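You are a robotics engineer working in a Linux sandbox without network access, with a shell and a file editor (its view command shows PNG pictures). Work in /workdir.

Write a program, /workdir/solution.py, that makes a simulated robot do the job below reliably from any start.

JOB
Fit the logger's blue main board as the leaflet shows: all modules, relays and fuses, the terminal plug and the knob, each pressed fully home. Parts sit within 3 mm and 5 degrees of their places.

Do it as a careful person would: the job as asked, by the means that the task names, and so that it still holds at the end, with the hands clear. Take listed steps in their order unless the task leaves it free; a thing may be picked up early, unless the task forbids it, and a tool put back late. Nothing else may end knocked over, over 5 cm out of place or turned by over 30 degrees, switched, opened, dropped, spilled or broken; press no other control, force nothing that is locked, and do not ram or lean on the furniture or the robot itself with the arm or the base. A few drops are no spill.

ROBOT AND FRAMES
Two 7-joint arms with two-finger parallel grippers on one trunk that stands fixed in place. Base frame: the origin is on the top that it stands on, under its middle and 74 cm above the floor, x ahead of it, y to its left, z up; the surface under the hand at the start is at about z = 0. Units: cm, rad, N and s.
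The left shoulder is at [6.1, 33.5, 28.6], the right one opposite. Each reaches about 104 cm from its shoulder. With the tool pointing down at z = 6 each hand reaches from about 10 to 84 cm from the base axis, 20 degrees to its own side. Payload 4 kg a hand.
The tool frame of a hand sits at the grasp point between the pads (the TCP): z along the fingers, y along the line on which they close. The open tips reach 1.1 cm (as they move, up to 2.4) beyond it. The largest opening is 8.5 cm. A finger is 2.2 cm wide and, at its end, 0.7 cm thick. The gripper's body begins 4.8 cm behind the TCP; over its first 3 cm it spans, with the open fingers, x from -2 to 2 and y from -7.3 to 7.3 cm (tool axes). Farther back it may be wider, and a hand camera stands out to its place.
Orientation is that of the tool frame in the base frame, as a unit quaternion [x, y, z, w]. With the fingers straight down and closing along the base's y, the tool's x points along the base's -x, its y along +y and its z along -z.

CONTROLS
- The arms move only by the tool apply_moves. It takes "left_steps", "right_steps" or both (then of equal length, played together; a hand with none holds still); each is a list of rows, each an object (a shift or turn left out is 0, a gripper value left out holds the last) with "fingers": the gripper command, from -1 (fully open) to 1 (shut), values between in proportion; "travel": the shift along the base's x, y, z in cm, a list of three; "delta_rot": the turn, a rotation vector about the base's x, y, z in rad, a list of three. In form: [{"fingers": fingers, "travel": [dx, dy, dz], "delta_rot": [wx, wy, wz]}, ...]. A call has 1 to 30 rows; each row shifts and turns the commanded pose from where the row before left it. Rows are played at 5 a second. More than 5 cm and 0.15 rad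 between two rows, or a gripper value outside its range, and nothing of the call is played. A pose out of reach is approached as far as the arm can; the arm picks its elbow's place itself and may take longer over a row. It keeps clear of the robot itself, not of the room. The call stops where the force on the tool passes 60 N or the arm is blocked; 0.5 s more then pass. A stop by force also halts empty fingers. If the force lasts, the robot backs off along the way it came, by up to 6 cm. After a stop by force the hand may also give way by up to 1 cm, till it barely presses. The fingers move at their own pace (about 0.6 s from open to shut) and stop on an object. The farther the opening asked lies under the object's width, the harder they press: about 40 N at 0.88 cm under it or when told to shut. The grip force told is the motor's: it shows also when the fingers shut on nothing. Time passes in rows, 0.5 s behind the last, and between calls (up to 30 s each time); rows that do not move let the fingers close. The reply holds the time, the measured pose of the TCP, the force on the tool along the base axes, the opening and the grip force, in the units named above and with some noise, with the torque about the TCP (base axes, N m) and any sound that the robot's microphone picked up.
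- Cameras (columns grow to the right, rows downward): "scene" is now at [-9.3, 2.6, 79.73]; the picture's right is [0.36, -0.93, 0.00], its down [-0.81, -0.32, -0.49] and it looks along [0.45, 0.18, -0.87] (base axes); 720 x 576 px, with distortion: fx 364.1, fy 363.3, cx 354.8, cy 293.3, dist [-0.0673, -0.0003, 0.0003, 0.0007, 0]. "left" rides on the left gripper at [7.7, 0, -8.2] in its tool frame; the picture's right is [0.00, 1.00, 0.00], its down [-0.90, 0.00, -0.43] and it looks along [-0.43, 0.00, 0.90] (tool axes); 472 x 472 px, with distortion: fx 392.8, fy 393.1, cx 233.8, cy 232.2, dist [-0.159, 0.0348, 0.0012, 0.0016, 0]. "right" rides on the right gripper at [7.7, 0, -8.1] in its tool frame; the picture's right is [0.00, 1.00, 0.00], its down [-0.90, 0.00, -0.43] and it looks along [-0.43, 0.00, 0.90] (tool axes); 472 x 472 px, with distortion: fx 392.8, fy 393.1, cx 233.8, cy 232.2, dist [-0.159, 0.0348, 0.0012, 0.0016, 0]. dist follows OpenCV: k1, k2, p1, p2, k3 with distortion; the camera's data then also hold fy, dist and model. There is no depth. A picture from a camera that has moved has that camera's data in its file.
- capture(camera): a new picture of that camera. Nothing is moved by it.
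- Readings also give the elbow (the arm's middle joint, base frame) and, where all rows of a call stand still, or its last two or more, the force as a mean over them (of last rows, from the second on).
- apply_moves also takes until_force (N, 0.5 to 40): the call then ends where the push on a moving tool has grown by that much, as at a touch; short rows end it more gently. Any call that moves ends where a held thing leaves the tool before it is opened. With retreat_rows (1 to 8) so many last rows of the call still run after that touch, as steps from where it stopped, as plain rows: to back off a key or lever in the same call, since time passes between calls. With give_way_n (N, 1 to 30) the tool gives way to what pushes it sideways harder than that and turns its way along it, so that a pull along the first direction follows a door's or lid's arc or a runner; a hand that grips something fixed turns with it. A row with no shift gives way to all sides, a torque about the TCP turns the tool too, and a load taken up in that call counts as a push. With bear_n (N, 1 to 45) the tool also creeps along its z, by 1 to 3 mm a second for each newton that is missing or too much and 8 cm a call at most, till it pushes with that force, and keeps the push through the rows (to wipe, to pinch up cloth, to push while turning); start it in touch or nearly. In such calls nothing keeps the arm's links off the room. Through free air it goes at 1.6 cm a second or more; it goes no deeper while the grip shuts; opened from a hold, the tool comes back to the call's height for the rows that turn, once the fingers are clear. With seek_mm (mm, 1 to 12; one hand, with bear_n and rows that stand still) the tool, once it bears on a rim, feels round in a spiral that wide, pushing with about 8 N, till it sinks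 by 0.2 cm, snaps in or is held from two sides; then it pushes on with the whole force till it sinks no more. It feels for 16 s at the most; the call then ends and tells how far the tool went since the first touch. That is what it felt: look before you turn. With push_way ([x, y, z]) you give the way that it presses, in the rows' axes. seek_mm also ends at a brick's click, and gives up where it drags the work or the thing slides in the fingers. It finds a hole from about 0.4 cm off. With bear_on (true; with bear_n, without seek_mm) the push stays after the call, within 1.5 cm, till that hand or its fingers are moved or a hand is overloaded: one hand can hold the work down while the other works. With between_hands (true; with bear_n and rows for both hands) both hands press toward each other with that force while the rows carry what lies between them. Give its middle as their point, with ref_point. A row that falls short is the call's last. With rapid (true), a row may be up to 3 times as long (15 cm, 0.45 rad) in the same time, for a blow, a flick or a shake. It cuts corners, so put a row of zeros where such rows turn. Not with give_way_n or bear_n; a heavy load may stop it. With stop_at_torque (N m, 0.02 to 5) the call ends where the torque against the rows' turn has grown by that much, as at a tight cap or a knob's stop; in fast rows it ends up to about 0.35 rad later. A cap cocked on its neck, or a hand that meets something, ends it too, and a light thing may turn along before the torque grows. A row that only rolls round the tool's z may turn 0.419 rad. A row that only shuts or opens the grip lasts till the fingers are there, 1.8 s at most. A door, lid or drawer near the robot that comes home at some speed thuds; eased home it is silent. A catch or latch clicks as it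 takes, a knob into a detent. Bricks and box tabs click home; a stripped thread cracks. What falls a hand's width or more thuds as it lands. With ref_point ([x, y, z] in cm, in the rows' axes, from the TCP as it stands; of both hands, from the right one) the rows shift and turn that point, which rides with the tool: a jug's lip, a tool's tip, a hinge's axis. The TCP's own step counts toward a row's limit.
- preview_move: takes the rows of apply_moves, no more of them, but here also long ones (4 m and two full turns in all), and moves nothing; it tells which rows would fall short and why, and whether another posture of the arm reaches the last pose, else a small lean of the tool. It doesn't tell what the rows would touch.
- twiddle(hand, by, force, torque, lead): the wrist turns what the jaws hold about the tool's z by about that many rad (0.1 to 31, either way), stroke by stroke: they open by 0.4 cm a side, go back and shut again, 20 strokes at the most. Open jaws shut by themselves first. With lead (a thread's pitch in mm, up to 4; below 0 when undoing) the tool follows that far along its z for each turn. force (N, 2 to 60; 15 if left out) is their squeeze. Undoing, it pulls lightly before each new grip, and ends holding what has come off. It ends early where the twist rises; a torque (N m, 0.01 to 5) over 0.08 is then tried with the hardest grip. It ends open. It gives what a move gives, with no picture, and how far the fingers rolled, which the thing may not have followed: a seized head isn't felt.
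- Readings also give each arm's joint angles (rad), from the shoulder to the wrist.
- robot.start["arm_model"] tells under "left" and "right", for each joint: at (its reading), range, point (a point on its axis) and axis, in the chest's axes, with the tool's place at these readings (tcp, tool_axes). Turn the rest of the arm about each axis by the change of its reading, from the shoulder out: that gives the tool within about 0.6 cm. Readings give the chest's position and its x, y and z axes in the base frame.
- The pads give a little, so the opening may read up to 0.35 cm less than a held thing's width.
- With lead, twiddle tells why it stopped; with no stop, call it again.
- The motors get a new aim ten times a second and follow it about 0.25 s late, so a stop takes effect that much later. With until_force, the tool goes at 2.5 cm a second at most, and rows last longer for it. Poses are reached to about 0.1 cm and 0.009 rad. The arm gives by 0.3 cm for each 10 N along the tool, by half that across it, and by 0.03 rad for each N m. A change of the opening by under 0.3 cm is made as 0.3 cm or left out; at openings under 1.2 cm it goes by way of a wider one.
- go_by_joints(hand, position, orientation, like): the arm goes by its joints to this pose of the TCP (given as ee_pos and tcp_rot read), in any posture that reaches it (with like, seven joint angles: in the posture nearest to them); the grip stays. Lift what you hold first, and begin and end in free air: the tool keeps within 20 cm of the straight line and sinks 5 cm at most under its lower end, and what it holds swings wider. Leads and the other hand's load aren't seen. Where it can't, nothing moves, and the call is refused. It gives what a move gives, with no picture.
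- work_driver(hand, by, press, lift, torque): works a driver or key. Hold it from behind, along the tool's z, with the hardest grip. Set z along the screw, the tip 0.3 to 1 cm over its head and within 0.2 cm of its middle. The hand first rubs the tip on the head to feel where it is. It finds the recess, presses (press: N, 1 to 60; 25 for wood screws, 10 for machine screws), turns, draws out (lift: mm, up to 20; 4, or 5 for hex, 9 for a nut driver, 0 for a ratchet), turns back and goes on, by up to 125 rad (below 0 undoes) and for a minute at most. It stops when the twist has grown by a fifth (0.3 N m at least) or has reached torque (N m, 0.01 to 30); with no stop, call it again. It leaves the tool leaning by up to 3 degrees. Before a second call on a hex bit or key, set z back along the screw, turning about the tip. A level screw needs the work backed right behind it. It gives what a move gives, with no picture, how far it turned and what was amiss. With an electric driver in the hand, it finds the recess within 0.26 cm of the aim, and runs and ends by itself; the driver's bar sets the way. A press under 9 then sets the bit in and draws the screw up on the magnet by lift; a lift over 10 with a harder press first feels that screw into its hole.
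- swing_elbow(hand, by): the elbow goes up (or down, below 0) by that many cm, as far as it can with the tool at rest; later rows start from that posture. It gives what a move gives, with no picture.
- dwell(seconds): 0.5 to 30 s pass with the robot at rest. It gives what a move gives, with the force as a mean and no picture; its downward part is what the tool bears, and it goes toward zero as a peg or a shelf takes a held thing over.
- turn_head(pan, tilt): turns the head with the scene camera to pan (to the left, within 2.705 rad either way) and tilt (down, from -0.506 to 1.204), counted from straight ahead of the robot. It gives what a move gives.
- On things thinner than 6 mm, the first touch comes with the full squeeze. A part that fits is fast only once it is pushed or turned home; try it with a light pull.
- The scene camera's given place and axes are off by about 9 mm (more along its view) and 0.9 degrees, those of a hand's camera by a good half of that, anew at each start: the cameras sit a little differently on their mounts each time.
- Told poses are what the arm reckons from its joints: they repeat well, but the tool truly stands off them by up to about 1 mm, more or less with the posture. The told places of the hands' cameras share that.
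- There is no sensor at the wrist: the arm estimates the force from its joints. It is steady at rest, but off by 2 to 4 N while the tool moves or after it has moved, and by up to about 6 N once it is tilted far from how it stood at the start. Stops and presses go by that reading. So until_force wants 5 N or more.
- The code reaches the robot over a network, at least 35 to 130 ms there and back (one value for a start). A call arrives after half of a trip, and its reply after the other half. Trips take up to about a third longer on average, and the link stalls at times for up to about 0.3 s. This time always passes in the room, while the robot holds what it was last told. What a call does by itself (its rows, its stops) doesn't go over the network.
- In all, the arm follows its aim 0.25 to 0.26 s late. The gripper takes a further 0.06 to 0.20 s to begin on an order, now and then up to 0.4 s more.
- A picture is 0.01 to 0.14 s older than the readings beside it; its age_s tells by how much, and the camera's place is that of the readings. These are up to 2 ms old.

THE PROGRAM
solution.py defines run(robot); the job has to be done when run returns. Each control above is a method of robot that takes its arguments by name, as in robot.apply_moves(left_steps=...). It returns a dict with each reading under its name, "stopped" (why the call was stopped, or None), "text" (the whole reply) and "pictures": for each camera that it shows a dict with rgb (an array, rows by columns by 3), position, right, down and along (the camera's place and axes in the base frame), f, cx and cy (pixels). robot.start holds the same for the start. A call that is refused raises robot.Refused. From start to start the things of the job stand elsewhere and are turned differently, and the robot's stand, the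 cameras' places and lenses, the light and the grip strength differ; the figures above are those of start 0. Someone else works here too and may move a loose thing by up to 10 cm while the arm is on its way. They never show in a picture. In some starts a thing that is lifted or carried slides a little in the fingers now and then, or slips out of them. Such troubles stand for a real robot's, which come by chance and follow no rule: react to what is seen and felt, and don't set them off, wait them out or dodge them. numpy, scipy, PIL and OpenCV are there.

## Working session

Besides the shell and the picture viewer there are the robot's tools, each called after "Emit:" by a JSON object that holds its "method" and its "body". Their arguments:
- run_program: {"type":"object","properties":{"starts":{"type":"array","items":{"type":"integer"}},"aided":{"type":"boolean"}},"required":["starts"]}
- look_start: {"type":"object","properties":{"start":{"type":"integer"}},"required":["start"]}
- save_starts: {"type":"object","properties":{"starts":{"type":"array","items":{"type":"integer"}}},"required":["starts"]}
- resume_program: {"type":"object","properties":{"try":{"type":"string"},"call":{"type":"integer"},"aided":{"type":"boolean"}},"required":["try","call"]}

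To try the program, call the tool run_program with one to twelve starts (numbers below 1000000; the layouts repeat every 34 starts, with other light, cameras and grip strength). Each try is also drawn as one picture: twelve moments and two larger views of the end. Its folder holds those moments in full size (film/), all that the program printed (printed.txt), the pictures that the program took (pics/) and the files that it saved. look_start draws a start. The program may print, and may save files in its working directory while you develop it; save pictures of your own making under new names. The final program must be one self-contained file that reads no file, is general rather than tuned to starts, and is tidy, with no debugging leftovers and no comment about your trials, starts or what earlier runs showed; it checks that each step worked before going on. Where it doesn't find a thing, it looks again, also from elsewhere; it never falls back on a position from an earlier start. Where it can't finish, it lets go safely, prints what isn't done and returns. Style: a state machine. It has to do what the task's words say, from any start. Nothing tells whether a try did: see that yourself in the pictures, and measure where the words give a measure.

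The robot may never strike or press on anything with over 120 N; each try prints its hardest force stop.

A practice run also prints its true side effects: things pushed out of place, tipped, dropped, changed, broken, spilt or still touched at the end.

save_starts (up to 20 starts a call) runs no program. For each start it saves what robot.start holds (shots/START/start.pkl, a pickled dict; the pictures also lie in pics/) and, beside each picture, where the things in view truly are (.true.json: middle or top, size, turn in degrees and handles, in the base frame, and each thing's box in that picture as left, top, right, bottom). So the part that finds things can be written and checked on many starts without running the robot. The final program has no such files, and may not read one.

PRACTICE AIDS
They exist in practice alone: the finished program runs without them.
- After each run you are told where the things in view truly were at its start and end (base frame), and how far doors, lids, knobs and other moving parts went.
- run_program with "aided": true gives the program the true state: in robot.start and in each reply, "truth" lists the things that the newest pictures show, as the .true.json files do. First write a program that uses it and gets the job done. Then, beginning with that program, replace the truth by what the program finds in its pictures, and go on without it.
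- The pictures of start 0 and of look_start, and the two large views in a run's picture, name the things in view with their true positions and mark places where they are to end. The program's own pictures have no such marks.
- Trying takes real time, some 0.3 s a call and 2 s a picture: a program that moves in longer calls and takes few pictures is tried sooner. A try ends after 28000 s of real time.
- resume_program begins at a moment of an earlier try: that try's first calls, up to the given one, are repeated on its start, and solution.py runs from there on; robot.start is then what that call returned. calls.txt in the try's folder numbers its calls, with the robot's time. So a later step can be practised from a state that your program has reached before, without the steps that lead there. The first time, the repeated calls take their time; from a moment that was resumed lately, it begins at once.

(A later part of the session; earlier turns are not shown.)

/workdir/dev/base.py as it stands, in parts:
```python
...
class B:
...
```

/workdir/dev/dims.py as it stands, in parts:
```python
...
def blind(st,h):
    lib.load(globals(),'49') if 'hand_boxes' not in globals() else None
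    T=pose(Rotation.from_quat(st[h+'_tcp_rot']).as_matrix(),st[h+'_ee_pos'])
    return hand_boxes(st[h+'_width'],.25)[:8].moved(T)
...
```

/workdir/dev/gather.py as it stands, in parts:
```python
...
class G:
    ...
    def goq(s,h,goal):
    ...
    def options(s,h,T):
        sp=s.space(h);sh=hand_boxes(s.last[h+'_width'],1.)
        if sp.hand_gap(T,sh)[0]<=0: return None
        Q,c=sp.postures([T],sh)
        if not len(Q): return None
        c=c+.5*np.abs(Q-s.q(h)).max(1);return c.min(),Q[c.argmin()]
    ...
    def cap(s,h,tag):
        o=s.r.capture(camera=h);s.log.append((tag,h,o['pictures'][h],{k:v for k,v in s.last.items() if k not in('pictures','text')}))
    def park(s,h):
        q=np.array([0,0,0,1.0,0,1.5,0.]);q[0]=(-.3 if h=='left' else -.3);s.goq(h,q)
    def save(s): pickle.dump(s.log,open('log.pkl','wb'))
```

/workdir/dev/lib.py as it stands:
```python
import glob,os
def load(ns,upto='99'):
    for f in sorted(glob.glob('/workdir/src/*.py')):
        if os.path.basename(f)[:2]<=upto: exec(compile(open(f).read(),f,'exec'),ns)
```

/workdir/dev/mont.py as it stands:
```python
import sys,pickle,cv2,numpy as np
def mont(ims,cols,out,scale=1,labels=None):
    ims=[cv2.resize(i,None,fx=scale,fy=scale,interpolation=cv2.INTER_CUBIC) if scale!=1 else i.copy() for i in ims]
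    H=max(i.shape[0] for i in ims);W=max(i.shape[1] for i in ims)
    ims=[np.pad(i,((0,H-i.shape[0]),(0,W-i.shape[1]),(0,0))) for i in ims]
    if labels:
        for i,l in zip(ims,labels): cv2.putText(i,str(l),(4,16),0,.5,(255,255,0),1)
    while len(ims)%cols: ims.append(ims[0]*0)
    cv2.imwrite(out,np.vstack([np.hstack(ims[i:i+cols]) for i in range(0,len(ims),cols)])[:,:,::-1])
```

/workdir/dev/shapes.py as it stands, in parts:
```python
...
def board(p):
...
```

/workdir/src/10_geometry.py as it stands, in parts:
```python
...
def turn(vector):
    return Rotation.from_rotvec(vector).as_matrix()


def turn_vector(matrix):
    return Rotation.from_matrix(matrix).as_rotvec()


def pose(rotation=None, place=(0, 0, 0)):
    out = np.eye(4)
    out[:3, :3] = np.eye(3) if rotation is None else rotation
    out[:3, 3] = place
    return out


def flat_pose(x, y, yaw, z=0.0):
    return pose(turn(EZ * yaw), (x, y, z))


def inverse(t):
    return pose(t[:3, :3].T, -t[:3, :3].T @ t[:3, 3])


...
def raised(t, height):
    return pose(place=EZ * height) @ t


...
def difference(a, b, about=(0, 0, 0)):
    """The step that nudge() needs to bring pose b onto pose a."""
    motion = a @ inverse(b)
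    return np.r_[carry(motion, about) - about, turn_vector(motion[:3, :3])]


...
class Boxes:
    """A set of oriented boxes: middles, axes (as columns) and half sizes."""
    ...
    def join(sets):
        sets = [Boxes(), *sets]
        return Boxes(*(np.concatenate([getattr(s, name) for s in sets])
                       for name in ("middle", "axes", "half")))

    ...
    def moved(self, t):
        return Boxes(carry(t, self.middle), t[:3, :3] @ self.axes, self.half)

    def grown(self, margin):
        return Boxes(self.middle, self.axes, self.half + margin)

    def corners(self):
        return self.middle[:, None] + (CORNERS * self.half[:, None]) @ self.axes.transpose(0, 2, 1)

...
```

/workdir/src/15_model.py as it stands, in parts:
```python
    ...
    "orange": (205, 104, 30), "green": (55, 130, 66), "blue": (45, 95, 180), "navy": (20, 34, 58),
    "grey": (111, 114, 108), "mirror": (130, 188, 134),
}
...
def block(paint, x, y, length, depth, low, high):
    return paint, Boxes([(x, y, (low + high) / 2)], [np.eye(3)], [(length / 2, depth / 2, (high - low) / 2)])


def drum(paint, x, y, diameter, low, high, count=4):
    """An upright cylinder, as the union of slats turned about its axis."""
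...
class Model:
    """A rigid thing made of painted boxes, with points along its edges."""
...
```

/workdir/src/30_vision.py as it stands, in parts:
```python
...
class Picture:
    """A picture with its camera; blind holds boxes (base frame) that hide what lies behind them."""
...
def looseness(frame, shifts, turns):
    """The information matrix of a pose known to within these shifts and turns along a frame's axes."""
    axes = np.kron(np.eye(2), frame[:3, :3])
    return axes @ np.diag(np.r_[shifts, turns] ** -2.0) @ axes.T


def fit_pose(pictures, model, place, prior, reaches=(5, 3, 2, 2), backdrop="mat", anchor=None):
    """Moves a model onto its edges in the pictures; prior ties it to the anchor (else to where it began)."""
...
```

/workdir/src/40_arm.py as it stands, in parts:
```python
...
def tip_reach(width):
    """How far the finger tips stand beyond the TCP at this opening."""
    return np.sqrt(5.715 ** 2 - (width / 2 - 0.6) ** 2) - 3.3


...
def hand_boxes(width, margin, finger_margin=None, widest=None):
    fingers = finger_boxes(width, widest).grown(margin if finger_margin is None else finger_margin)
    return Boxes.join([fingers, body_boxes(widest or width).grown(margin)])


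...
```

View /workdir/viz/a.png

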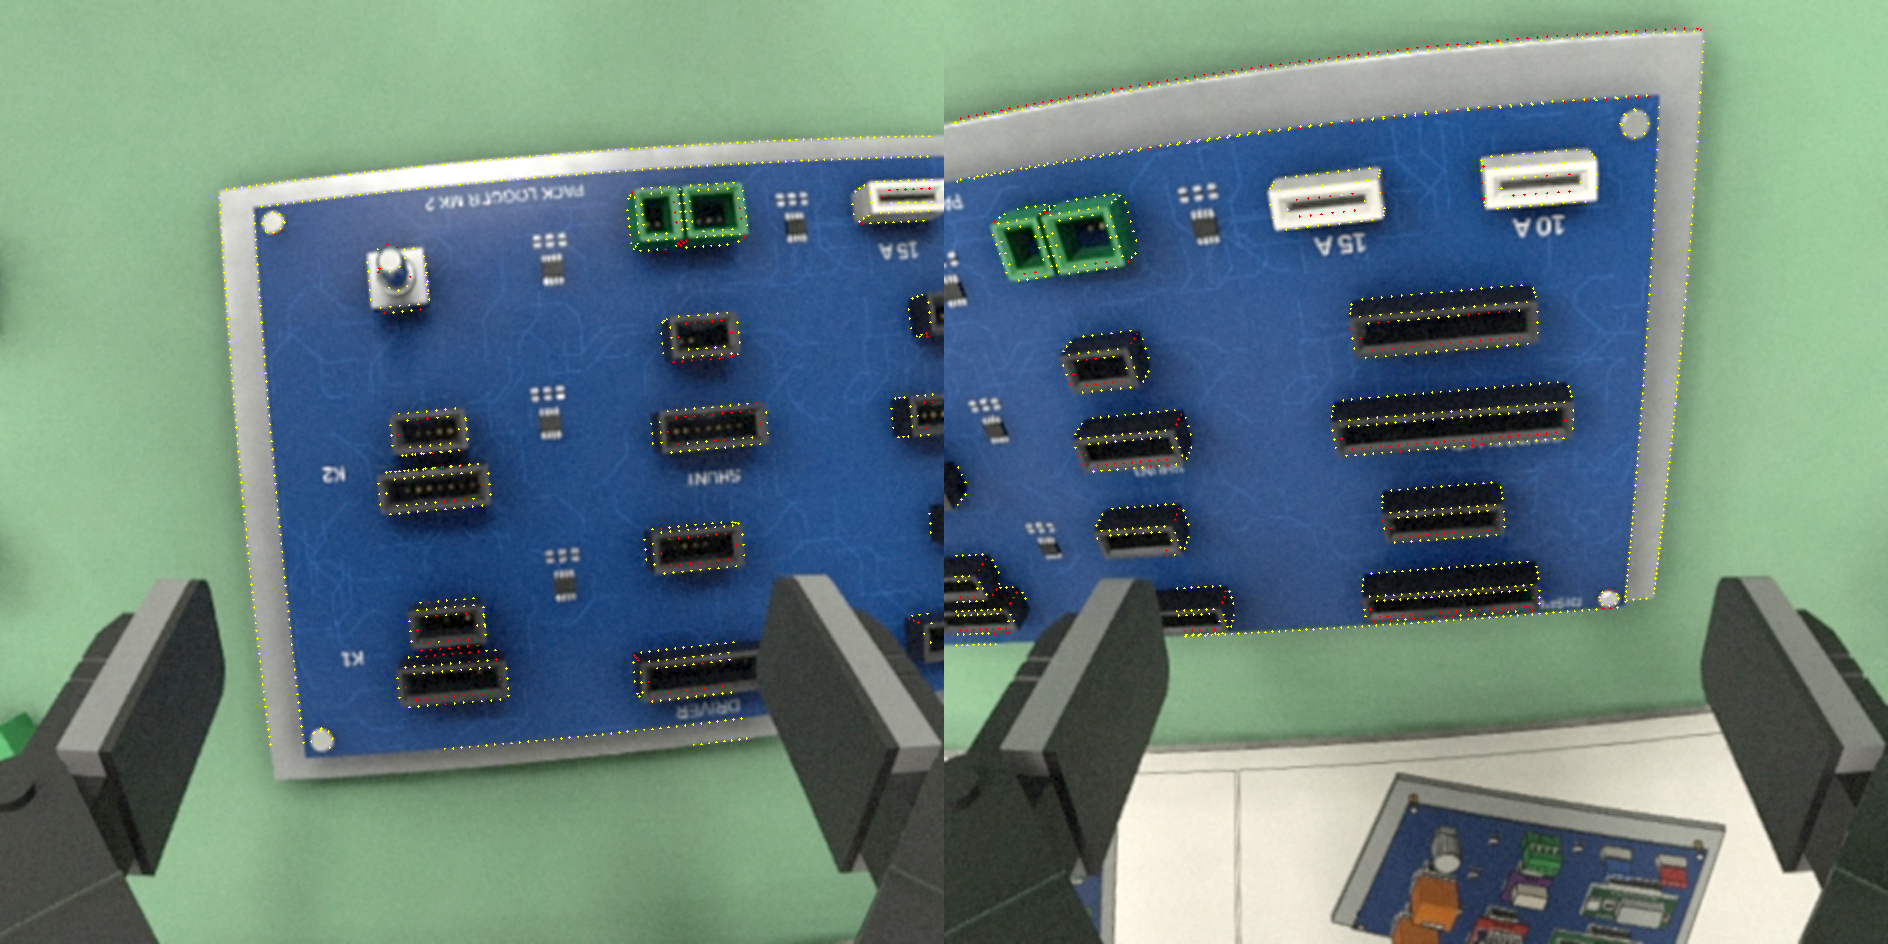

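```bash
cd /workdir; cat > src/20_things.py <<'E'
# ---------------------------------------------------------------------------- the things of the job
# A part's frame has the board's axes when it is fitted, with the origin under its tongues.

TONGUE, DECK, SOCKET_TOP = 0.8, 1.8, 2.7
CARD_TOP = TONGUE + 0.16
HALF_TURN = flat_pose(0, 0, np.pi)

# Keyed pairs of tongues: half their spacing, the length of the one at +y, the length of the other.
KEYS = {"display": (1.35, 4.1, 2.4), "controller": (1.2, 4.8, 3.3), "driver": (1.45, 2.6, 1.6),
        "shunt": (1.05, 2.0, 1.1), "relay": (0.64, 2.0, 1.2)}
PLUG_TONGUES = ((-0.56, 0.97), (0.76, 0.57))

# The leaflet's steps in their order: the kind of part and its place on the board.
STEPS = (("display", -6.2, 3.8), ("controller", -6.6, -1.4), ("driver", 1.4, 3.8), ("shunt", 0.8, -1.4),
         ("relay", 7.2, 4.2), ("relay", 7.2, -0.2), ("red fuse", -8.6, -5.4), ("blue fuse", -4.6, -5.4),
         ("plug", 0.8, -5.3), ("knob", 7.6, -4.4))


def decal(paint, x, y, length, depth, height):
    return block(paint, x, y, length, depth, height - 0.01, height + 0.003)


def socket(paint, x, y, length, depth, low, high, rim):
    return [block(paint, x, y, length, depth, low, high),
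            decal("hole", x, y, length - 2 * rim, depth - 2 * rim, high)]


def tongues(name):
    spacing, *lengths = KEYS[name]
    return [block("black", 0, y, length, 0.44, 0, TONGUE) for y, length in zip((spacing, -spacing), lengths)]


def module(name, paint, length, depth, *fittings):
    spacing, *lengths = KEYS[name]
    pins = [decal("solder", 0, y, row - 0.1, 0.15, CARD_TOP) for y, row in zip((spacing, -spacing), lengths)]
    return Model([*tongues(name), block(paint, 0, 0, length, depth, TONGUE, CARD_TOP), *pins, *fittings])


def fuse(paint):
    return Model([*(block("steel", x, 0, 0.52, 0.07, 0, 0.65) for x in (-0.46, 0.46)),
                  block(paint, 0, 0, 1.85, 0.41, 0.65, 1.7), block(paint, 0, 0, 1.92, 0.47, 1.7, 1.9)], 0.08)


def main_board():
    pieces = [block("steel", 0, 0, 24.4, 15.4, 0, 0.6), block("board", 0, 0, 22.0, 13.4, DECK - 0.16, DECK)]
    pieces += [drum("steel", x, y, 0.52, DECK, DECK + 0.12, 3) for x in (-10.52, 10.52) for y in (-6.22, 6.22)]
    for name, x, y in STEPS:
        if name in KEYS:
            spacing, *lengths = KEYS[name]
            for side, length in zip((spacing, -spacing), lengths):
                pieces += socket("black", x, y + side, length + 0.48, 0.93, DECK, SOCKET_TOP, 0.18)
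        elif name == "plug":
            for side, length in PLUG_TONGUES:
                pieces += socket("green", x + side, y, length + 0.44, 1.22, DECK, SOCKET_TOP, 0.14)
        elif name == "knob":
            pieces += [block("steel", x, y, 1.3, 1.3, DECK, 2.48), drum("steel", x, y, 0.6, 2.48, 4.3, 3)]
        else:
            pieces += socket("white", x, y, 2.06, 0.75, DECK, SOCKET_TOP, 0.28)
    return Model(pieces, 0.25)


BOARD = main_board()
MODELS = {
    "display": module("display", "laminate", 8.0, 3.6, block("black", 0, 0, 7.08, 2.36, CARD_TOP, 1.86),
                      decal("screen", 0, 0, 6.42, 1.53, 1.86)),
    "controller": module("controller", "pine", 6.2, 3.0, block("steel", -0.6, 0, 3.0, 1.7, CARD_TOP, 1.75),
                         block("steel", 2.68, 0, 0.84, 0.9, CARD_TOP, 1.28),
                         drum("red", -2.63, 0.29, 0.38, CARD_TOP, 1.17, 2)),
    "driver": module("driver", "wine", 3.6, 3.6, block("black", -0.39, 0, 2.2, 2.0, CARD_TOP, 1.25),
                     *(block("black", -1.415 + 0.41 * k, 0, 0.15, 2.0, 1.25, 2.68) for k in range(6)),
                     *(drum("navy", 1.25, y, 0.77, CARD_TOP, 2.02, 3) for y in (-0.49, 0.49)),
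                     *(drum("steel", 1.25, y, 0.57, 2.01, 2.04, 3) for y in (-0.49, 0.49))),
    "shunt": module("shunt", "violet", 3.0, 2.8, block("white", -0.2, 0, 2.2, 1.2, CARD_TOP, 1.95)),
    "relay": Model([*tongues("relay"), block("black", 0, 0, 2.78, 2.16, TONGUE, 1.2),
                    block("orange", 0, 0, 2.78, 2.16, 1.2, 3.87), decal("white", 0, 0.67, 1.7, 0.36, 3.87)]),
    "red fuse": fuse("red"),
    "blue fuse": fuse("blue"),
    "plug": Model([*(block("green", x, 0, length, 0.79, 0, TONGUE) for x, length in PLUG_TONGUES),
                   block("green", 0, 0, 2.39, 1.47, TONGUE, 2.27)], 0.1),
    "knob": Model([drum("mirror", 0, 0, 2.0, 0, 1.65, 6), drum("steel", 0, 0, 1.93, 1.65, 1.68, 6)], 0.1),
    "stand": Model([block("grey", 0, 0, 4.4, 7.58, 0, 0.3),
                    *(piece for y in (-2, 2) for piece in socket("grey", 0, y, 2.15, 0.85, 0.3, 1.2, 0.3))], 0.2),
}
E
sed -i 's/"grey": (111, 114, 108), "mirror": (130, 188, 134),/"grey": (111, 114, 108), "solder": (100, 105, 98), "mirror": (130, 188, 134),/' src/15_model.py
cat > dev/exp1.py <<'E'
from gather import *
np.set_printoptions(precision=3,suppress=True,linewidth=170)
class X(G):
    he=None
    def tool(s,h): return pose(Rotation.from_quat(s.last[h+'_tcp_rot']).as_matrix(),s.last[h+'_ee_pos'])
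    def say(s,h,tag=''):
        l=s.last;print(tag,'t',l['time'],'p',np.array(l[h+'_ee_pos']),'F',l[h+'_contact_force'],l.get(h+'_mean force'),'w',l[h+'_width'],l[h+'_grip_force'],'STOP' if l['stopped'] else '',l['stopped'] or '',[x for x in l['text'].split('\n') if 'sound' in x.lower() or 'click' in x.lower()])
    def rows(s,h,rows,tag='',**kw):
        s.last=s.r.apply_moves(**{h+'_steps':rows},**kw);s.say(h,tag)
    def glide(s,h,T,step=2.,tag='',f=None,**kw):
        T0=s.tool(h);d=T[:3,3]-T0[:3,3];w=turn_vector(T[:3,:3]@T0[:3,:3].T)
        n=min(30,max(1,int(np.ceil(max(np.linalg.norm(d)/step,np.linalg.norm(w)/.1)))))
        row={'travel':(d/n).tolist(),'delta_rot':(w/n).tolist()}
        if f is not None: row['fingers']=f
        s.rows(h,[row]*n,tag,**kw);print('    err',difference(s.tool(h),T,T[:3,3]))
    def width(s,h,w): s.rows(h,[{'fingers':float(np.interp(w,[0,1.88,4.29,6.4,8.5],[1,.55,0,-.5,-1]))}],'width %.2f'%w)
    def pic(s,h,extra=Boxes(),tag=''):
        s.cap(h,tag);return Picture(s.log[-1][2],s.he[h],blind=Boxes.join([hand_boxes(s.last[h+'_width'],.2)[:8].moved(s.tool(h)),extra]))
    def goto(s,h,T):
        o=s.options(h,T)
        if o is None: print('cannot');return False
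        return s.goq(h,o[1])
    def true_pose(s,n,m):
        t=s.T[n];P=pose(turn(EZ*np.radians(t['yaw']))@turn(EX*np.radians(t['tilt'])),t['centre'])@pose(place=-m.middle)
        return raised(P,-m.boxes.moved(P).corners()[:,:,2].min())
DOWN=np.diag([-1.,1,-1])
E
cat > solution.py <<'E'
import sys
sys.path.insert(0,'/workdir/dev')
from exp1 import *
def run(robot):
    g=X(robot,4);g.he=pickle.load(open('/workdir/dev/board2.pkl','rb'))[2]
    g.last=robot.apply_moves(left_steps=[{'travel':[-2,0,3]}]*3,right_steps=[{'travel':[-2,0,3]}]*3)
    g.park('left');h='right';B=g.true_pose('blue main board',BOARD)
    for name,key,step,w,yaw in(('red driver module','driver',2,3.6,np.pi/2),('purple shunt module','shunt',3,3.,np.pi/2),('silver knob','knob',9,2.,0)):
        m=MODELS[key];P=g.true_pose(name,m);g.width(h,w+1.4)
        G_=pose(turn(EZ*yaw)@DOWN,(0,0,.4+tip_reach(w)))
        g.goto(h,raised(P@G_,6))
        pic=g.pic(h);f=fit_pose([pic],m,P,looseness(np.eye(4),[.3,.3,.05],[.003,.003,.05]),(8,6,4,3,2));print('part',f.support,difference(f.place,P,P[:3,3]));P=f.place
        if key=='driver':
            for k in range(4): g.rows(h,[{'travel':[0,0,0]}],'zero')
            for k in range(4): g.rows(h,[{'travel':[.03,0,0]}],'x+.03')
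            for k in range(3): g.rows(h,[{'travel':[-.1,0,0]}],'x-.1')
            print(g.last['text'])
        g.glide(h,P@G_,1.5,'down');g.glide(h,P@G_,1.5,'again')
        H=inverse(g.tool(h))@P
        g.rows(h,[{'fingers':1}],'shut');print(g.last['text'])
        g.glide(h,raised(g.tool(h),6),2,'lift')
        pic=g.pic(h);f=fit_pose([pic],m,g.tool(h)@H,looseness(g.tool(h),[.1,.2,.1],[.01,.02,.01]),(6,4,3,2));print('in hand',f.support,difference(inverse(g.tool(h))@f.place,H));H=inverse(g.tool(h))@f.place
        seat=lambda: B@flat_pose(*STEPS[step][1:],0,3.5 if key=='knob' else 1.9)
        g.goto(h,raised(seat()@inverse(H),5));g.glide(h,raised(seat()@inverse(H),1.6),1.5)
        for k in range(2):
            pic=g.pic(h,m.hull.moved(g.tool(h)@H).grown(.1));f=fit_pose([pic],BOARD,B,looseness(B,[.3,.3,.2],[.01,.01,.02]),(6,4,3,2));print('board',f.support,difference(f.place,B,B[:3,3]));B=f.place
            pic.blind=pic.blind[:8];f=fit_pose([pic],m,g.tool(h)@H,looseness(g.tool(h),[.1,.1,.1],[.01,.02,.01]),(4,3,2),None);print('in hand',f.support,difference(inverse(g.tool(h))@f.place,H))
            g.glide(h,raised(seat()@inverse(H),1.1),1,'align')
        for k in range(14):
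            g.rows(h,[{'travel':[0,0,-.15]}]+[{}]*0,'push');print('    rel',difference(g.tool(h)@H,seat(),seat()[:3,3]))
        print(g.last['text'])
        g.pic(h)
        g.glide(h,g.tool(h),1,'hold');g.width(h,w+1);g.glide(h,raised(g.tool(h),6),2,'lift');g.pic(h)
    g.save()
E
```

```text
(no output)
```

Emit:
{"method": "run_program", "body": {"starts": [4], "aided": true}}

```text
start 4: the program ran to its end; ended at 121 s after 116 calls; force stops 0; side effects: none; picture: runs/010_start4/film.png
truly, at the start (base frame, cm): blue main board middle [29.7, 1.8, 2.1], turned -85.0 degrees; display module middle [35.5, 26.0, 0.9], turned 10.0 degrees; controller module middle [38.9, 47.8, 0.9], turned -141.0 degrees; red driver module middle [38.0, -36.2, 1.4], turned -69.0 degrees; purple shunt module middle [25.1, -19.3, 1.0], turned 109.0 degrees; orange relay middle [32.5, -26.6, 1.1], turned -168.0 degrees; orange relay middle [7.7, -17.7, 1.1], turned -140.0 degrees; red blade fuse middle [24.5, 20.1, 0.2], turned -80.0 degrees; blue blade fuse middle [7.8, 7.4, 0.2], turned 140.0 degrees; green terminal plug middle [38.7, -17.4, 0.8], turned -58.0 degrees; silver knob middle [32.4, -19.0, 0.9], turned -103.0 degrees; logger leaflet middle [53.8, 2.0, 13.3], turned -84.0 degrees; fuse stand middle [27.5, 36.5, 0.6], turned -90.0 degrees
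truly, at the end (base frame, cm): blue main board middle [29.7, 1.8, 2.1], turned -85.0 degrees; display module middle [35.5, 26.0, 0.9], turned 10.0 degrees; controller module middle [38.9, 47.8, 0.9], turned -141.0 degrees; red driver module middle [43.0, -31.3, 1.4], turned 109.0 degrees; purple shunt module middle [25.9, -17.8, 1.0], turned 124.0 degrees; orange relay middle [32.5, -26.6, 1.1], turned -168.0 degrees; orange relay middle [7.7, -17.7, 1.1], turned -140.0 degrees; red blade fuse middle [24.5, 20.1, 0.2], turned -80.0 degrees; blue blade fuse middle [7.8, 7.4, 0.2], turned 140.0 degrees; green terminal plug middle [38.7, -17.4, 0.8], turned -58.0 degrees; silver knob middle [26.0, -6.1, 4.1], turned -86.0 degrees; logger leaflet middle [53.8, 2.0, 13.3], turned -84.0 degrees; fuse stand middle [27.5, 36.5, 0.6], turned -90.0 degrees
[]
    rel [-0.013 -0.029  0.537 -0.     0.     0.   ]
push t 109.8 p [25.93 -6.02  6.91] F [0.5, -2.1, 1.3] None w 2.04 41.3   []
    rel [-0.009 -0.023  0.427 -0.002 -0.001  0.   ]
push t 110.6 p [25.95 -6.02  6.69] F [-1.2, -2.1, 1.8] None w 2.04 42.0   []
    rel [ 0.007 -0.019  0.207 -0.     0.     0.   ]
push t 111.4 p [25.96 -6.03  6.55] F [-1.0, -1.7, 1.2] None w 2.04 42.0   []
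    rel [ 0.017 -0.029  0.067 -0.     0.     0.   ]
push t 112.2 p [25.96 -6.03  6.47] F [-1.0, -1.6, 1.1] None w 2.04 41.3   []
    rel [ 0.017 -0.029 -0.013 -0.     0.     0.   ]
push t 113.0 p [25.95 -6.02  6.25] F [-0.7, -0.8, 1.0] None w 2.04 41.6   []
    rel [ 0.007 -0.019 -0.233 -0.     0.     0.   ]
push t 113.8 p [25.95 -6.03  6.13] F [-0.6, 0.0, 1.2] None w 2.04 41.5   []
    rel [ 0.007 -0.029 -0.353 -0.     0.     0.   ]
push t 114.6 p [25.96 -6.05  5.99] F [-0.6, -0.4, 1.7] None w 2.04 41.8   []
    rel [ 0.017 -0.049 -0.493 -0.     0.     0.   ]
push t 115.3 p [25.97 -6.04  5.98] F [-1.3, -0.8, 6.3] None w 2.04 42.1   []
    rel [ 0.031 -0.043 -0.503 -0.002 -0.001  0.   ]
push t 116.1 p [25.98 -6.03  5.97] F [-1.6, -1.3, 9.0] None w 2.04 42.1   []
    rel [ 0.041 -0.033 -0.513 -0.002 -0.001  0.   ]
push t 116.9 p [25.98 -6.01  5.96] F [-0.5, -2.5, 13.8] None w 2.04 41.9   []
    rel [ 0.045 -0.009 -0.523 -0.    -0.002  0.   ]
time: 116.9
left_ee_pos: [49.01, 46.2, 62.89]
left_tcp_rot: [0.938, 0.142, 0.311, -0.048]
left_contact_force: [1.1, -1.4, -1.5]
left_moment: [-0.02, -0.08, 0.03]
left_width: 8.52
left_grip_force: 0.0
left_joint angles: [-0.398, 0.005, -0.099, 0.991, 0.003, 1.506, -0.002]
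left_elbow: [6.01, 33.59, 70.7]
right_ee_pos: [25.98, -6.01, 5.96]
right_tcp_rot: [0.676, 0.737, 0.006, -0.004]
right_contact_force: [-0.5, -2.5, 13.8]
right_moment: [0.03, -0.04, -0.04]
right_width: 2.04
right_grip_force: 41.9
right_joint angles: [0.899, 0.501, -0.033, 2.213, 0.019, 0.415, 0.712]
right_elbow: [19.02, -17.51, 65.51]
right joints allow a turn about the tool's z of: [5.061, -3.491]
chest position: [-0.0, 0.01, 28.59]
chest axes: [[1.0, 0.0, 0.0001], [0.0, 1.0, 0.0], [-0.0001, 0.0, 1.0]]
head pan, tilt: [0.171, 1.201]
hold t 117.8 p [25.98 -6.01  5.96] F [-0.7, -2.3, 13.6] [-0.63, -2.29, 13.6] w 2.04 41.6   []
    err [0. 0. 0. 0. 0. 0.]
width 3.00 t 119.2 p [25.97 -6.03  5.97] F [-1.1, -0.7, 0.7] [-1.06, -0.63, 1.05] w 3.04 0.0   []
lift t 120.4 p [25.91 -6.   11.53] F [1.6, 0.3, 0.2] None w 3.04 0.0   []
    err [-0.06   0.03  -0.44   0.001 -0.001 -0.   ]
```

```bash
cd /workdir; cut -c1-220 runs/010_start4/printed.txt | grep -v '^left\|^chest\|^head' | head -190
```

```text
route 1 0.0
width 5.00 t 12.1 p [ 37.44 -14.92  38.07] F [0.8, 1.1, 0.1] [0.85, 1.13, 0.01] w 5.01 0.1   []
route 1 0.0
part 0.5535714285714286 [-0.111  0.099 -0.006 -0.001 -0.    -0.006]
zero t 16.2 p [ 37.97 -36.21   8.68] F [0.2, 0.4, 0.2] [0.22, 0.4, 0.23] w 5.01 0.0   []
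zero t 17.0 p [ 37.98 -36.21   8.68] F [0.2, 0.4, 0.3] [0.21, 0.4, 0.23] w 5.01 0.0   []
zero t 17.8 p [ 37.98 -36.21   8.68] F [0.3, 0.4, 0.3] [0.2, 0.39, 0.24] w 5.01 0.0   []
zero t 18.6 p [ 37.98 -36.21   8.68] F [0.2, 0.3, 0.3] [0.2, 0.39, 0.24] w 5.01 0.2   []
x+.03 t 19.3 p [ 37.97 -36.21   8.68] F [0.2, 0.3, 0.2] None w 5.01 0.0   []
x+.03 t 20.1 p [ 38.1  -36.19   8.68] F [0.2, 0.2, 0.1] None w 5.01 0.0   []
x+.03 t 20.9 p [ 38.1  -36.19   8.68] F [0.1, 0.2, 0.0] None w 5.01 0.1   []
x+.03 t 21.7 p [ 38.1  -36.19   8.69] F [0.1, 0.3, 0.1] None w 5.01 0.2   []
x-.1 t 22.5 p [ 37.99 -36.22   8.69] F [0.1, 0.2, 0.0] None w 5.01 0.0   []
x-.1 t 23.3 p [ 37.9  -36.25   8.66] F [0.1, 0.6, 0.3] None w 5.01 0.0   []
x-.1 t 24.1 p [ 37.79 -36.25   8.66] F [-0.2, 1.1, 0.2] None w 5.01 0.1   []
time: 24.1
right_ee_pos: [37.79, -36.25, 8.66]
right_tcp_rot: [-0.182, 0.983, 0.001, 0.001]
right_contact_force: [-0.2, 1.1, 0.2]
right_moment: [-0.1, -0.09, -0.03]
right_width: 5.01
right_grip_force: 0.1
right_joint angles: [-0.78, 0.616, -0.935, 2.206, 0.796, 0.705, 2.789]
right_elbow: [22.41, -50.39, 63.19]
right joints allow a turn about the tool's z of: [6.283, -0.698]
down t 25.5 p [ 37.87 -36.07   2.71] F [1.3, -0.3, 1.1] None w 5.01 0.0   []
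    err [-0.019  0.028  0.029 -0.002  0.004  0.004]
again t 26.2 p [ 37.86 -36.06   2.74] F [1.5, -0.7, 1.1] None w 5.01 0.0   []
    err [-0.029  0.038  0.059 -0.004  0.001 -0.005]
shut t 27.4 p [ 37.87 -36.07   2.74] F [1.4, -0.7, 1.1] [1.41, -0.75, 1.17] w 3.6 41.8   []
time: 27.4
right_ee_pos: [37.87, -36.07, 2.74]
right_tcp_rot: [-0.177, 0.984, -0.002, -0.001]
right_contact_force: [1.4, -0.7, 1.1]
right_mean force: [1.41, -0.75, 1.17]
right_moment: [0.15, 0.16, -0.06]
right_width: 3.6
right_grip_force: 41.8
right_joint angles: [-0.611, 0.724, -0.723, 2.251, 1.025, 0.543, 2.573]
right_elbow: [28.21, -49.41, 60.39]
right joints allow a turn about the tool's z of: [6.283, -0.698]
lift t 28.6 p [ 37.85 -36.06   8.72] F [0.8, -0.5, -0.5] None w 3.6 41.9   []
    err [-0.02   0.01  -0.02   0.005 -0.003  0.   ]
in hand 0.23135755258126195 [-0.043 -0.075 -0.026 -0.009 -0.007  0.003]
route 1 0.0
STOP stopped (right hand): the held thing left the tool; the commanded pose is now the measured one
 t 34.6 p [33.47  0.75  6.24] F [-0.7, 1.5, 0.3] None w 0.0 33.6   []
    err [-0.071 -0.102  0.02  -0.002 -0.001 -0.005]
board 0.6877697841726619 [-0.043  0.089  0.188  0.001  0.008  0.003]
in hand 0.17518248175182483 [-0.111  0.024 -0.056 -0.    -0.003  0.   ]
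align t 35.5 p [33.59  1.08  5.85] F [1.1, 1.1, 1.0] None w 0.0 33.3   []
    err [ 0.052  0.131 -0.026  0.005  0.002  0.   ]
board 0.7116843702579666 [-0.023 -0.01   0.007  0.001  0.002  0.   ]
in hand 0.1641025641025641 [ 0.067  0.023  0.034 -0.    -0.001  0.   ]
align t 36.5 p [33.53  0.83  5.93] F [0.9, 0.1, 0.9] None w 0.0 33.5   []
    err [ 0.006 -0.103  0.056 -0.004 -0.003  0.   ]
push t 37.3 p [33.54  0.86  5.82] F [0.9, -0.1, 1.1] None w 0.0 33.7   []
    rel [ 0.018 -0.084  1.046 -0.004 -0.001  0.   ]
push t 38.1 p [33.53  0.88  5.6 ] F [0.3, 0.7, 1.9] None w 0.0 33.4   []
    rel [ 0.008 -0.064  0.826 -0.004 -0.001  0.002]
push t 38.9 p [33.54  0.85  5.48] F [-0.3, 0.5, 1.9] None w 0.0 33.6   []
    rel [ 0.018 -0.094  0.706 -0.004 -0.001  0.   ]
push t 39.6 p [33.53  0.86  5.29] F [0.1, 0.1, 1.5] None w 0.0 34.0   []
    rel [ 0.008 -0.084  0.516 -0.004 -0.001  0.   ]
push t 40.4 p [33.56  0.87  5.22] F [1.0, 0.3, 2.9] None w 0.0 33.7   []
    rel [ 0.043 -0.074  0.446 -0.004 -0.003  0.   ]
push t 41.2 p [33.56  0.87  5.21] F [0.2, -0.5, 6.1] None w 0.0 33.9   []
    rel [ 0.049 -0.074  0.436 -0.004 -0.005  0.   ]
push t 42.0 p [33.55  0.87  5.21] F [-0.3, -1.0, 8.3] None w 0.0 33.7   []
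    rel [ 0.039 -0.074  0.436 -0.004 -0.005  0.   ]
push t 42.8 p [33.55  0.87  5.2 ] F [-1.1, -2.0, 12.6] None w 0.0 31.5   []
    rel [ 0.044 -0.074  0.426 -0.004 -0.007  0.   ]
push t 43.6 p [33.55  0.87  5.2 ] F [-1.4, -2.5, 14.8] None w 0.0 32.1   []
    rel [ 0.044 -0.074  0.426 -0.004 -0.007  0.   ]
push t 44.4 p [33.54  0.87  5.2 ] F [-2.1, -3.5, 19.1] None w 0.0 31.6   []
    rel [ 0.039 -0.073  0.426 -0.004 -0.009  0.   ]
push t 45.2 p [33.54  0.87  5.2 ] F [-2.4, -3.9, 21.4] None w 0.0 31.7   []
    rel [ 0.045 -0.073  0.427 -0.004 -0.011  0.   ]
push t 45.9 p [33.54  0.87  5.19] F [-3.2, -5.0, 25.8] None w 0.0 31.7   []
    rel [ 0.045 -0.079  0.417 -0.006 -0.011  0.   ]
push t 46.7 p [33.54  0.87  5.19] F [-3.6, -5.6, 28.1] None w 0.0 32.2   []
    rel [ 0.051 -0.078  0.417 -0.006 -0.013  0.   ]
push t 47.5 p [33.54  0.87  5.19] F [-4.2, -6.6, 32.5] None w 0.0 31.6   []
    rel [ 0.051 -0.078  0.417 -0.006 -0.013  0.   ]
time: 47.5
right_ee_pos: [33.54, 0.87, 5.19]
right_tcp_rot: [-0.044, 0.999, -0.008, -0.003]
right_contact_force: [-4.2, -6.6, 32.5]
right_moment: [-0.02, -0.06, 0.02]
right_width: 0.0
right_grip_force: 31.6
right_joint angles: [0.433, 0.801, -0.71, 1.841, 0.721, 0.798, 1.696]
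right_elbow: [33.51, -21.09, 58.2]
right joints allow a turn about the tool's z of: [6.283, -1.745]
hold t 48.4 p [33.54  0.88  5.19] F [-4.2, -6.5, 32.4] [-4.24, -6.59, 32.48] w 0.0 31.5   []
    err [0.   0.01 0.   0.   0.   0.  ]
width 4.60 t 50.1 p [33.47  0.81  5.15] F [-0.6, 0.5, 1.6] [-0.32, 0.01, 2.06] w 4.56 0.1   []
lift t 51.3 p [33.57  0.89  9.87] F [0.0, -0.9, -1.1] None w 4.56 0.1   []
    err [ 0.1    0.08  -1.28   0.008  0.008 -0.   ]
width 4.40 t 52.6 p [33.56  0.86  9.82] F [-1.4, -0.1, -0.2] [-1.12, -0.34, -0.3] w 4.28 0.1   []
cannot
part 0.0 [0. 0. 0. 0. 0. 0.]
down t 60.3 p [ 25.16 -19.41   2.86] F [1.1, -0.3, 2.0] None w 4.28 0.1   []
    err [ 0.06  -0.11   0.116  0.002 -0.002 -0.002]
again t 61.1 p [ 25.04 -19.32   2.75] F [0.0, -0.2, 1.9] None w 4.28 0.1   []
    err [-0.06  -0.02   0.006  0.     0.     0.002]
shut t 62.3 p [ 25.04 -19.32   2.76] F [0.1, -0.2, 1.8] [0.03, -0.21, 1.79] w 3.0 42.0   []
time: 62.3
right_ee_pos: [25.04, -19.32, 2.76]
right_tcp_rot: [0.986, 0.166, 0.0, 0.0]
right_contact_force: [0.1, -0.2, 1.8]
right_mean force: [0.03, -0.21, 1.79]
right_moment: [-0.02, 0.13, 0.06]
right_width: 3.0
right_grip_force: 42.0
right_joint angles: [0.386, 0.55, -0.307, 2.532, 1.103, 0.178, -1.414]
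right_elbow: [26.4, -25.3, 64.61]
right joints allow a turn about the tool's z of: [2.618, -4.887]
lift t 63.5 p [ 25.1  -19.36   8.72] F [0.3, 0.4, -1.3] None w 3.0 41.7   []
    err [ 0.06  -0.04  -0.04   0.     0.    -0.002]
in hand 0.7751937984496124 [-0.175 -0.025 -0.057  0.007  0.003 -0.007]
route 1 0.0
STOP stopped (right hand): the held thing left the tool; the commanded pose is now the measured one
 t 75.0 p [28.22  0.92  6.44] F [-0.1, -1.4, -0.1] None w 0.0 34.4   []
    err [-0.025 -0.044  0.04  -0.002  0.001  0.001]
board 0.7304878048780488 [ 0.059  0.006 -0.041 -0.001 -0.009 -0.001]
in hand 0.07692307692307693 [-0.    -0.007 -0.001  0.     0.    -0.   ]
align t 76.0 p [28.24  0.96  5.89] F [-0.8, -0.6, -0.3] None w 0.0 33.6   []
    err [-0.021 -0.016  0.043 -0.001  0.002  0.002]
board 0.6935897435897436 [-0.016 -0.016 -0.01   0.    -0.001  0.   ]
in hand 0.10344827586206896 [-0.002 -0.001 -0.001  0.     0.    -0.   ]
align t 77.0 p [28.21  1.03  5.77] F [-0.5, 0.2, 0.7] None w 0.0 33.9   []
    err [-0.032  0.071 -0.067  0.002 -0.005 -0.008]
push t 77.7 p [28.2   1.03  5.67] F [-0.6, 0.6, 0.8] None w 0.0 33.5   []
    rel [-0.028  0.075  0.934  0.002 -0.005 -0.008]
push t 78.5 p [28.22  1.04  5.53] F [-0.1, 0.2, 1.5] None w 0.0 33.9   []
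    rel [-0.008  0.085  0.794  0.002 -0.005 -0.008]
push t 79.3 p [28.28  0.96  5.35] F [-0.9, -0.1, 1.5] None w 0.0 33.3   []
    rel [ 0.052  0.005  0.614  0.002 -0.005 -0.008]
push t 80.1 p [28.26  1.    5.22] F [-1.2, 0.4, 1.1] None w 0.0 33.7   []
    rel [ 0.032  0.045  0.484  0.002 -0.005 -0.006]
push t 80.9 p [28.26  1.01  5.21] F [-1.8, -0.6, 6.0] None w 0.0 32.2   []
    rel [ 0.032  0.055  0.474  0.002 -0.005 -0.006]
push t 81.7 p [28.26  1.01  5.21] F [-1.9, -1.3, 8.7] None w 0.0 31.7   []
    rel [ 0.032  0.055  0.474  0.002 -0.005 -0.006]
push t 82.5 p [28.26  1.01  5.21] F [-2.1, -1.9, 11.0] None w 0.0 31.9   []
    rel [ 0.032  0.05   0.474 -0.    -0.005 -0.006]
push t 83.2 p [28.26  1.01  5.21] F [-2.7, -2.9, 15.7] None w 0.0 31.8   []
    rel [ 0.032  0.05   0.474 -0.    -0.005 -0.006]
push t 84.0 p [28.26  1.01  5.21] F [-2.9, -3.5, 18.0] None w 0.0 32.2   []
    rel [ 0.032  0.05   0.474 -0.    -0.005 -0.006]
push t 84.8 p [28.26  1.01  5.21] F [-3.4, -4.6, 22.9] None w 0.0 32.4   []
    rel [ 0.032  0.05   0.474 -0.    -0.005 -0.006]
push t 85.6 p [28.26  1.01  5.21] F [-3.6, -5.1, 25.3] None w 0.0 32.4   []
    rel [ 0.032  0.05   0.474 -0.    -0.005 -0.006]
push t 86.4 p [28.26  1.01  5.21] F [-4.0, -6.2, 30.0] None w 0.0 32.3   []
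    rel [ 0.032  0.05   0.474 -0.    -0.005 -0.006]
push t 87.2 p [28.26  1.02  5.2 ] F [-4.3, -6.8, 32.4] None w 0.0 31.6   []
    rel [ 0.032  0.06   0.464 -0.    -0.005 -0.006]
push t 88.0 p [28.26  1.02  5.2 ] F [-4.7, -7.8, 37.1] None w 0.0 32.0   []
    rel [ 0.032  0.06   0.464 -0.    -0.005 -0.006]
time: 88.0
right_ee_pos: [28.26, 1.02, 5.2]
right_tcp_rot: [-0.039, 0.999, 0.004, 0.004]
right_contact_force: [-4.7, -7.8, 37.1]
right_moment: [-0.36, 0.04, 0.03]
right_width: 0.0
right_grip_force: 32.0
right_joint angles: [0.499, 0.754, -0.731, 1.972, 0.784, 0.709, 1.501]
right_elbow: [31.39, -20.0, 59.59]
right joints allow a turn about the tool's z of: [6.283, -1.92]
hold t 88.8 p [28.26  1.02  5.2 ] F [-4.7, -7.8, 37.2] [-4.69, -7.77, 37.15] w 0.0 31.9   []
    err [0. 0. 0. 0. 0. 0.]
width 4.00 t 90.6 p [28.25  1.02  5.2 ] F [0.2, -0.1, 0.9] [-0.32, 0.05, 1.48] w 4.0 0.2   []
lift t 91.8 p [28.28  0.96  9.71] F [0.3, -0.6, 2.1] None w 4.0 0.1   []
    err [ 0.03  -0.06  -1.49   0.    -0.002 -0.   ]
width 3.40 t 92.8 p [28.18  0.96  9.68] F [1.3, 0.4, 2.5] [0.95, 0.06, 2.44] w 3.41 0.1   []
route 1 0.0
part 0.5240384615384616 [-0.095  0.15   0.004 -0.     0.     0.015]
down t 97.5 p [ 32.34 -18.9    2.83] F [0.5, -0.6, 1.1] None w 3.41 0.0   []
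    err [ 0.035 -0.051  0.025  0.001  0.003 -0.003]
again t 98.3 p [ 32.34 -18.8    2.82] F [1.0, -1.1, 1.2] None w 3.41 0.0   []
    err [ 0.035  0.049  0.015  0.    -0.    -0.003]
shut t 99.5 p [ 32.33 -18.8    2.8 ] F [1.1, -0.5, 1.4] [1.13, -0.62, 1.37] w 2.04 41.3   []
time: 99.5
right_ee_pos: [32.33, -18.8, 2.8]
right_tcp_rot: [0.776, 0.631, 0.0, 0.0]
right_contact_force: [1.1, -0.5, 1.4]
right_mean force: [1.13, -0.62, 1.37]
right_moment: [-0.04, 0.12, -0.01]
```

View /workdir/runs/010_start4/film.png

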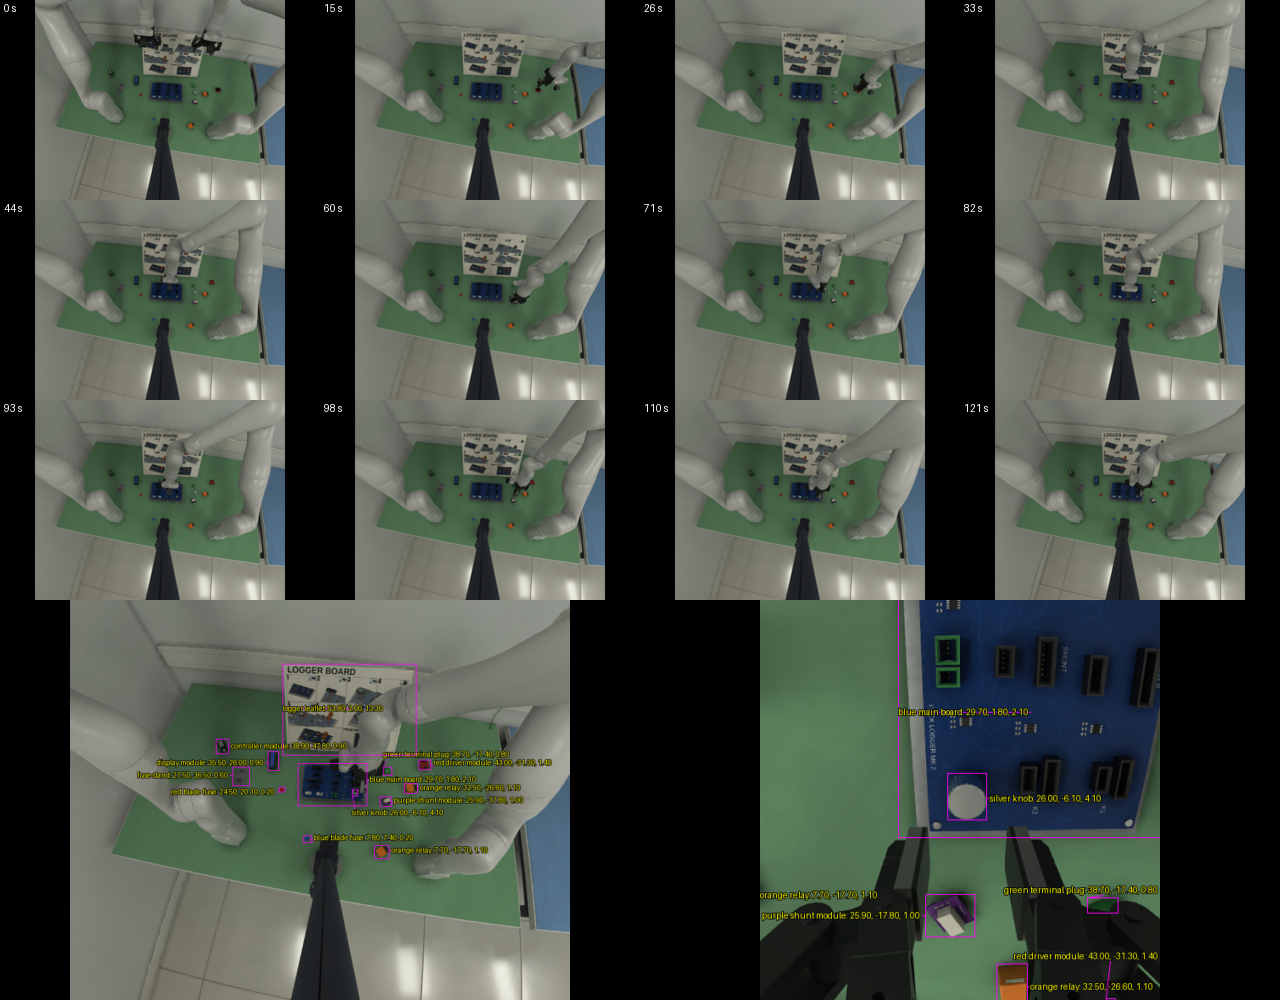

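```bash
cd /workdir; cat > /tmp/v1.py <<'E'
import sys,pickle;sys.path.insert(0,'/workdir/dev')
from mont import mont
import numpy as np
L=pickle.load(open(sys.argv[1]+'/log.pkl','rb'))
ims=[(255*np.clip(l[2]['rgb']/200.,0,1)**.6).astype(np.uint8) for l in L];lab=['%d %s %.1f'%(i,l[0],l[3]['time']) for i,l in enumerate(L)]
sel=eval(sys.argv[2]) if len(sys.argv)>2 else range(len(L))
mont([ims[i] for i in sel],4,'/workdir/viz/a.png',1,[lab[i] for i in sel])
E
cp /tmp/v1.py dev/showlog.py; python3 /tmp/v1.py runs/010_start4 "[0,1,2,6,7,8,12,13,14,15,16,17]"; sed -n 1,40p runs/010_start4/calls.txt | cut -c1-200; grep -n "left the tool" -B3 runs/010_start4/calls.txt | cut -c1-300;  cut -c1-220 runs/010_start4/printed.txt | grep -v '^left\|^chest\|^head' | sed -n 190,225p
```

```text
1 1.2 s apply_moves
2 4.4 s go_by_joints
3 7.7 s go_by_joints
4 10.9 s go_by_joints
5 12.1 s apply_moves
6 15.2 s go_by_joints
7 15.3 s capture
8 16.2 s apply_moves
9 17.0 s apply_moves
10 17.8 s apply_moves
11 18.6 s apply_moves
12 19.3 s apply_moves
13 20.1 s apply_moves
14 20.9 s apply_moves
15 21.7 s apply_moves
16 22.5 s apply_moves
17 23.3 s apply_moves
18 24.1 s apply_moves
19 25.5 s apply_moves
20 26.2 s apply_moves
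21 27.4 s apply_moves
22 28.6 s apply_moves
23 28.7 s capture
24 30.7 s go_by_joints
25 33.4 s go_by_joints
26 34.6 s apply_moves
27 34.7 s capture
28 35.5 s apply_moves
29 35.6 s capture
30 36.5 s apply_moves
31 37.3 s apply_moves
32 38.1 s apply_moves
33 38.9 s apply_moves
34 39.6 s apply_moves
35 40.4 s apply_moves
36 41.2 s apply_moves
37 42.0 s apply_moves
38 42.8 s apply_moves
39 43.6 s apply_moves
40 44.4 s apply_moves
right_moment: [-0.04, 0.12, -0.01]
right_width: 2.04
right_grip_force: 41.3
right_joint angles: [0.48, 0.559, -0.01, 2.337, 0.019, 0.244, 0.855]
right_elbow: [26.01, -23.2, 64.3]
right joints allow a turn about the tool's z of: [5.236, -3.491]
lift t 100.8 p [ 32.31 -18.81   8.82] F [0.8, -1.1, -0.8] None w 2.04 41.7   []
    err [-0.02 -0.01  0.02  0.    0.    0.  ]
in hand 0.6338028169014085 [-0.066  0.058  0.033 -0.001 -0.013  0.   ]
route 1 0.0
 t 104.0 p [25.94 -5.99  8.12] F [1.3, 0.8, 1.0] None w 2.04 42.0   []
    err [ 0.013 -0.009  0.033 -0.    -0.001  0.   ]
board 0.6996124031007752 [ 0.05  -0.022  0.009  0.    -0.002 -0.   ]
in hand 0.6081081081081081 [-0.008 -0.016  0.022  0.    -0.001  0.   ]
align t 104.9 p [25.98 -5.96  7.57] F [0.5, -0.2, 0.5] None w 2.04 41.9   []
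    err [ 0.02   0.043 -0.015 -0.001  0.001  0.001]
board 0.7263157894736842 [-0.026  0.001 -0.007 -0.     0.001  0.   ]
in hand 0.5142857142857142 [-0.009 -0.047  0.03   0.    -0.004  0.   ]
align t 105.9 p [25.92 -6.03  7.6 ] F [0.4, -0.7, 0.3] None w 2.04 41.4   []
    err [-0.022 -0.029  0.017  0.001 -0.001  0.   ]
push t 106.7 p [25.95 -6.02  7.47] F [1.6, -0.8, 0.5] None w 2.04 42.1   []
    rel [ 0.007 -0.019  0.987 -0.     0.     0.   ]
push t 107.5 p [25.93 -6.01  7.34] F [1.2, -1.7, 0.9] None w 2.04 42.0   []
    rel [-0.013 -0.009  0.857 -0.     0.     0.   ]
push t 108.3 p [25.94 -6.02  7.1 ] F [0.7, -2.2, 1.3] None w 2.04 41.4   []
    rel [-0.003 -0.019  0.617 -0.     0.     0.   ]
push t 109.0 p [25.93 -6.03  7.02] F [0.6, -2.6, 0.8] None w 2.04 41.7   []
    rel [-0.013 -0.029  0.537 -0.     0.     0.   ]
push t 109.8 p [25.93 -6.02  6.91] F [0.5, -2.1, 1.3] None w 2.04 41.3   []
    rel [-0.009 -0.023  0.427 -0.002 -0.001  0.   ]
push t 110.6 p [25.95 -6.02  6.69] F [-1.2, -2.1, 1.8] None w 2.04 42.0   []
    rel [ 0.007 -0.019  0.207 -0.     0.     0.   ]
push t 111.4 p [25.96 -6.03  6.55] F [-1.0, -1.7, 1.2] None w 2.04 42.0   []
    rel [ 0.017 -0.029  0.067 -0.     0.     0.   ]
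push t 112.2 p [25.96 -6.03  6.47] F [-1.0, -1.6, 1.1] None w 2.04 41.3   []
    rel [ 0.017 -0.029 -0.013 -0.     0.     0.   ]
```

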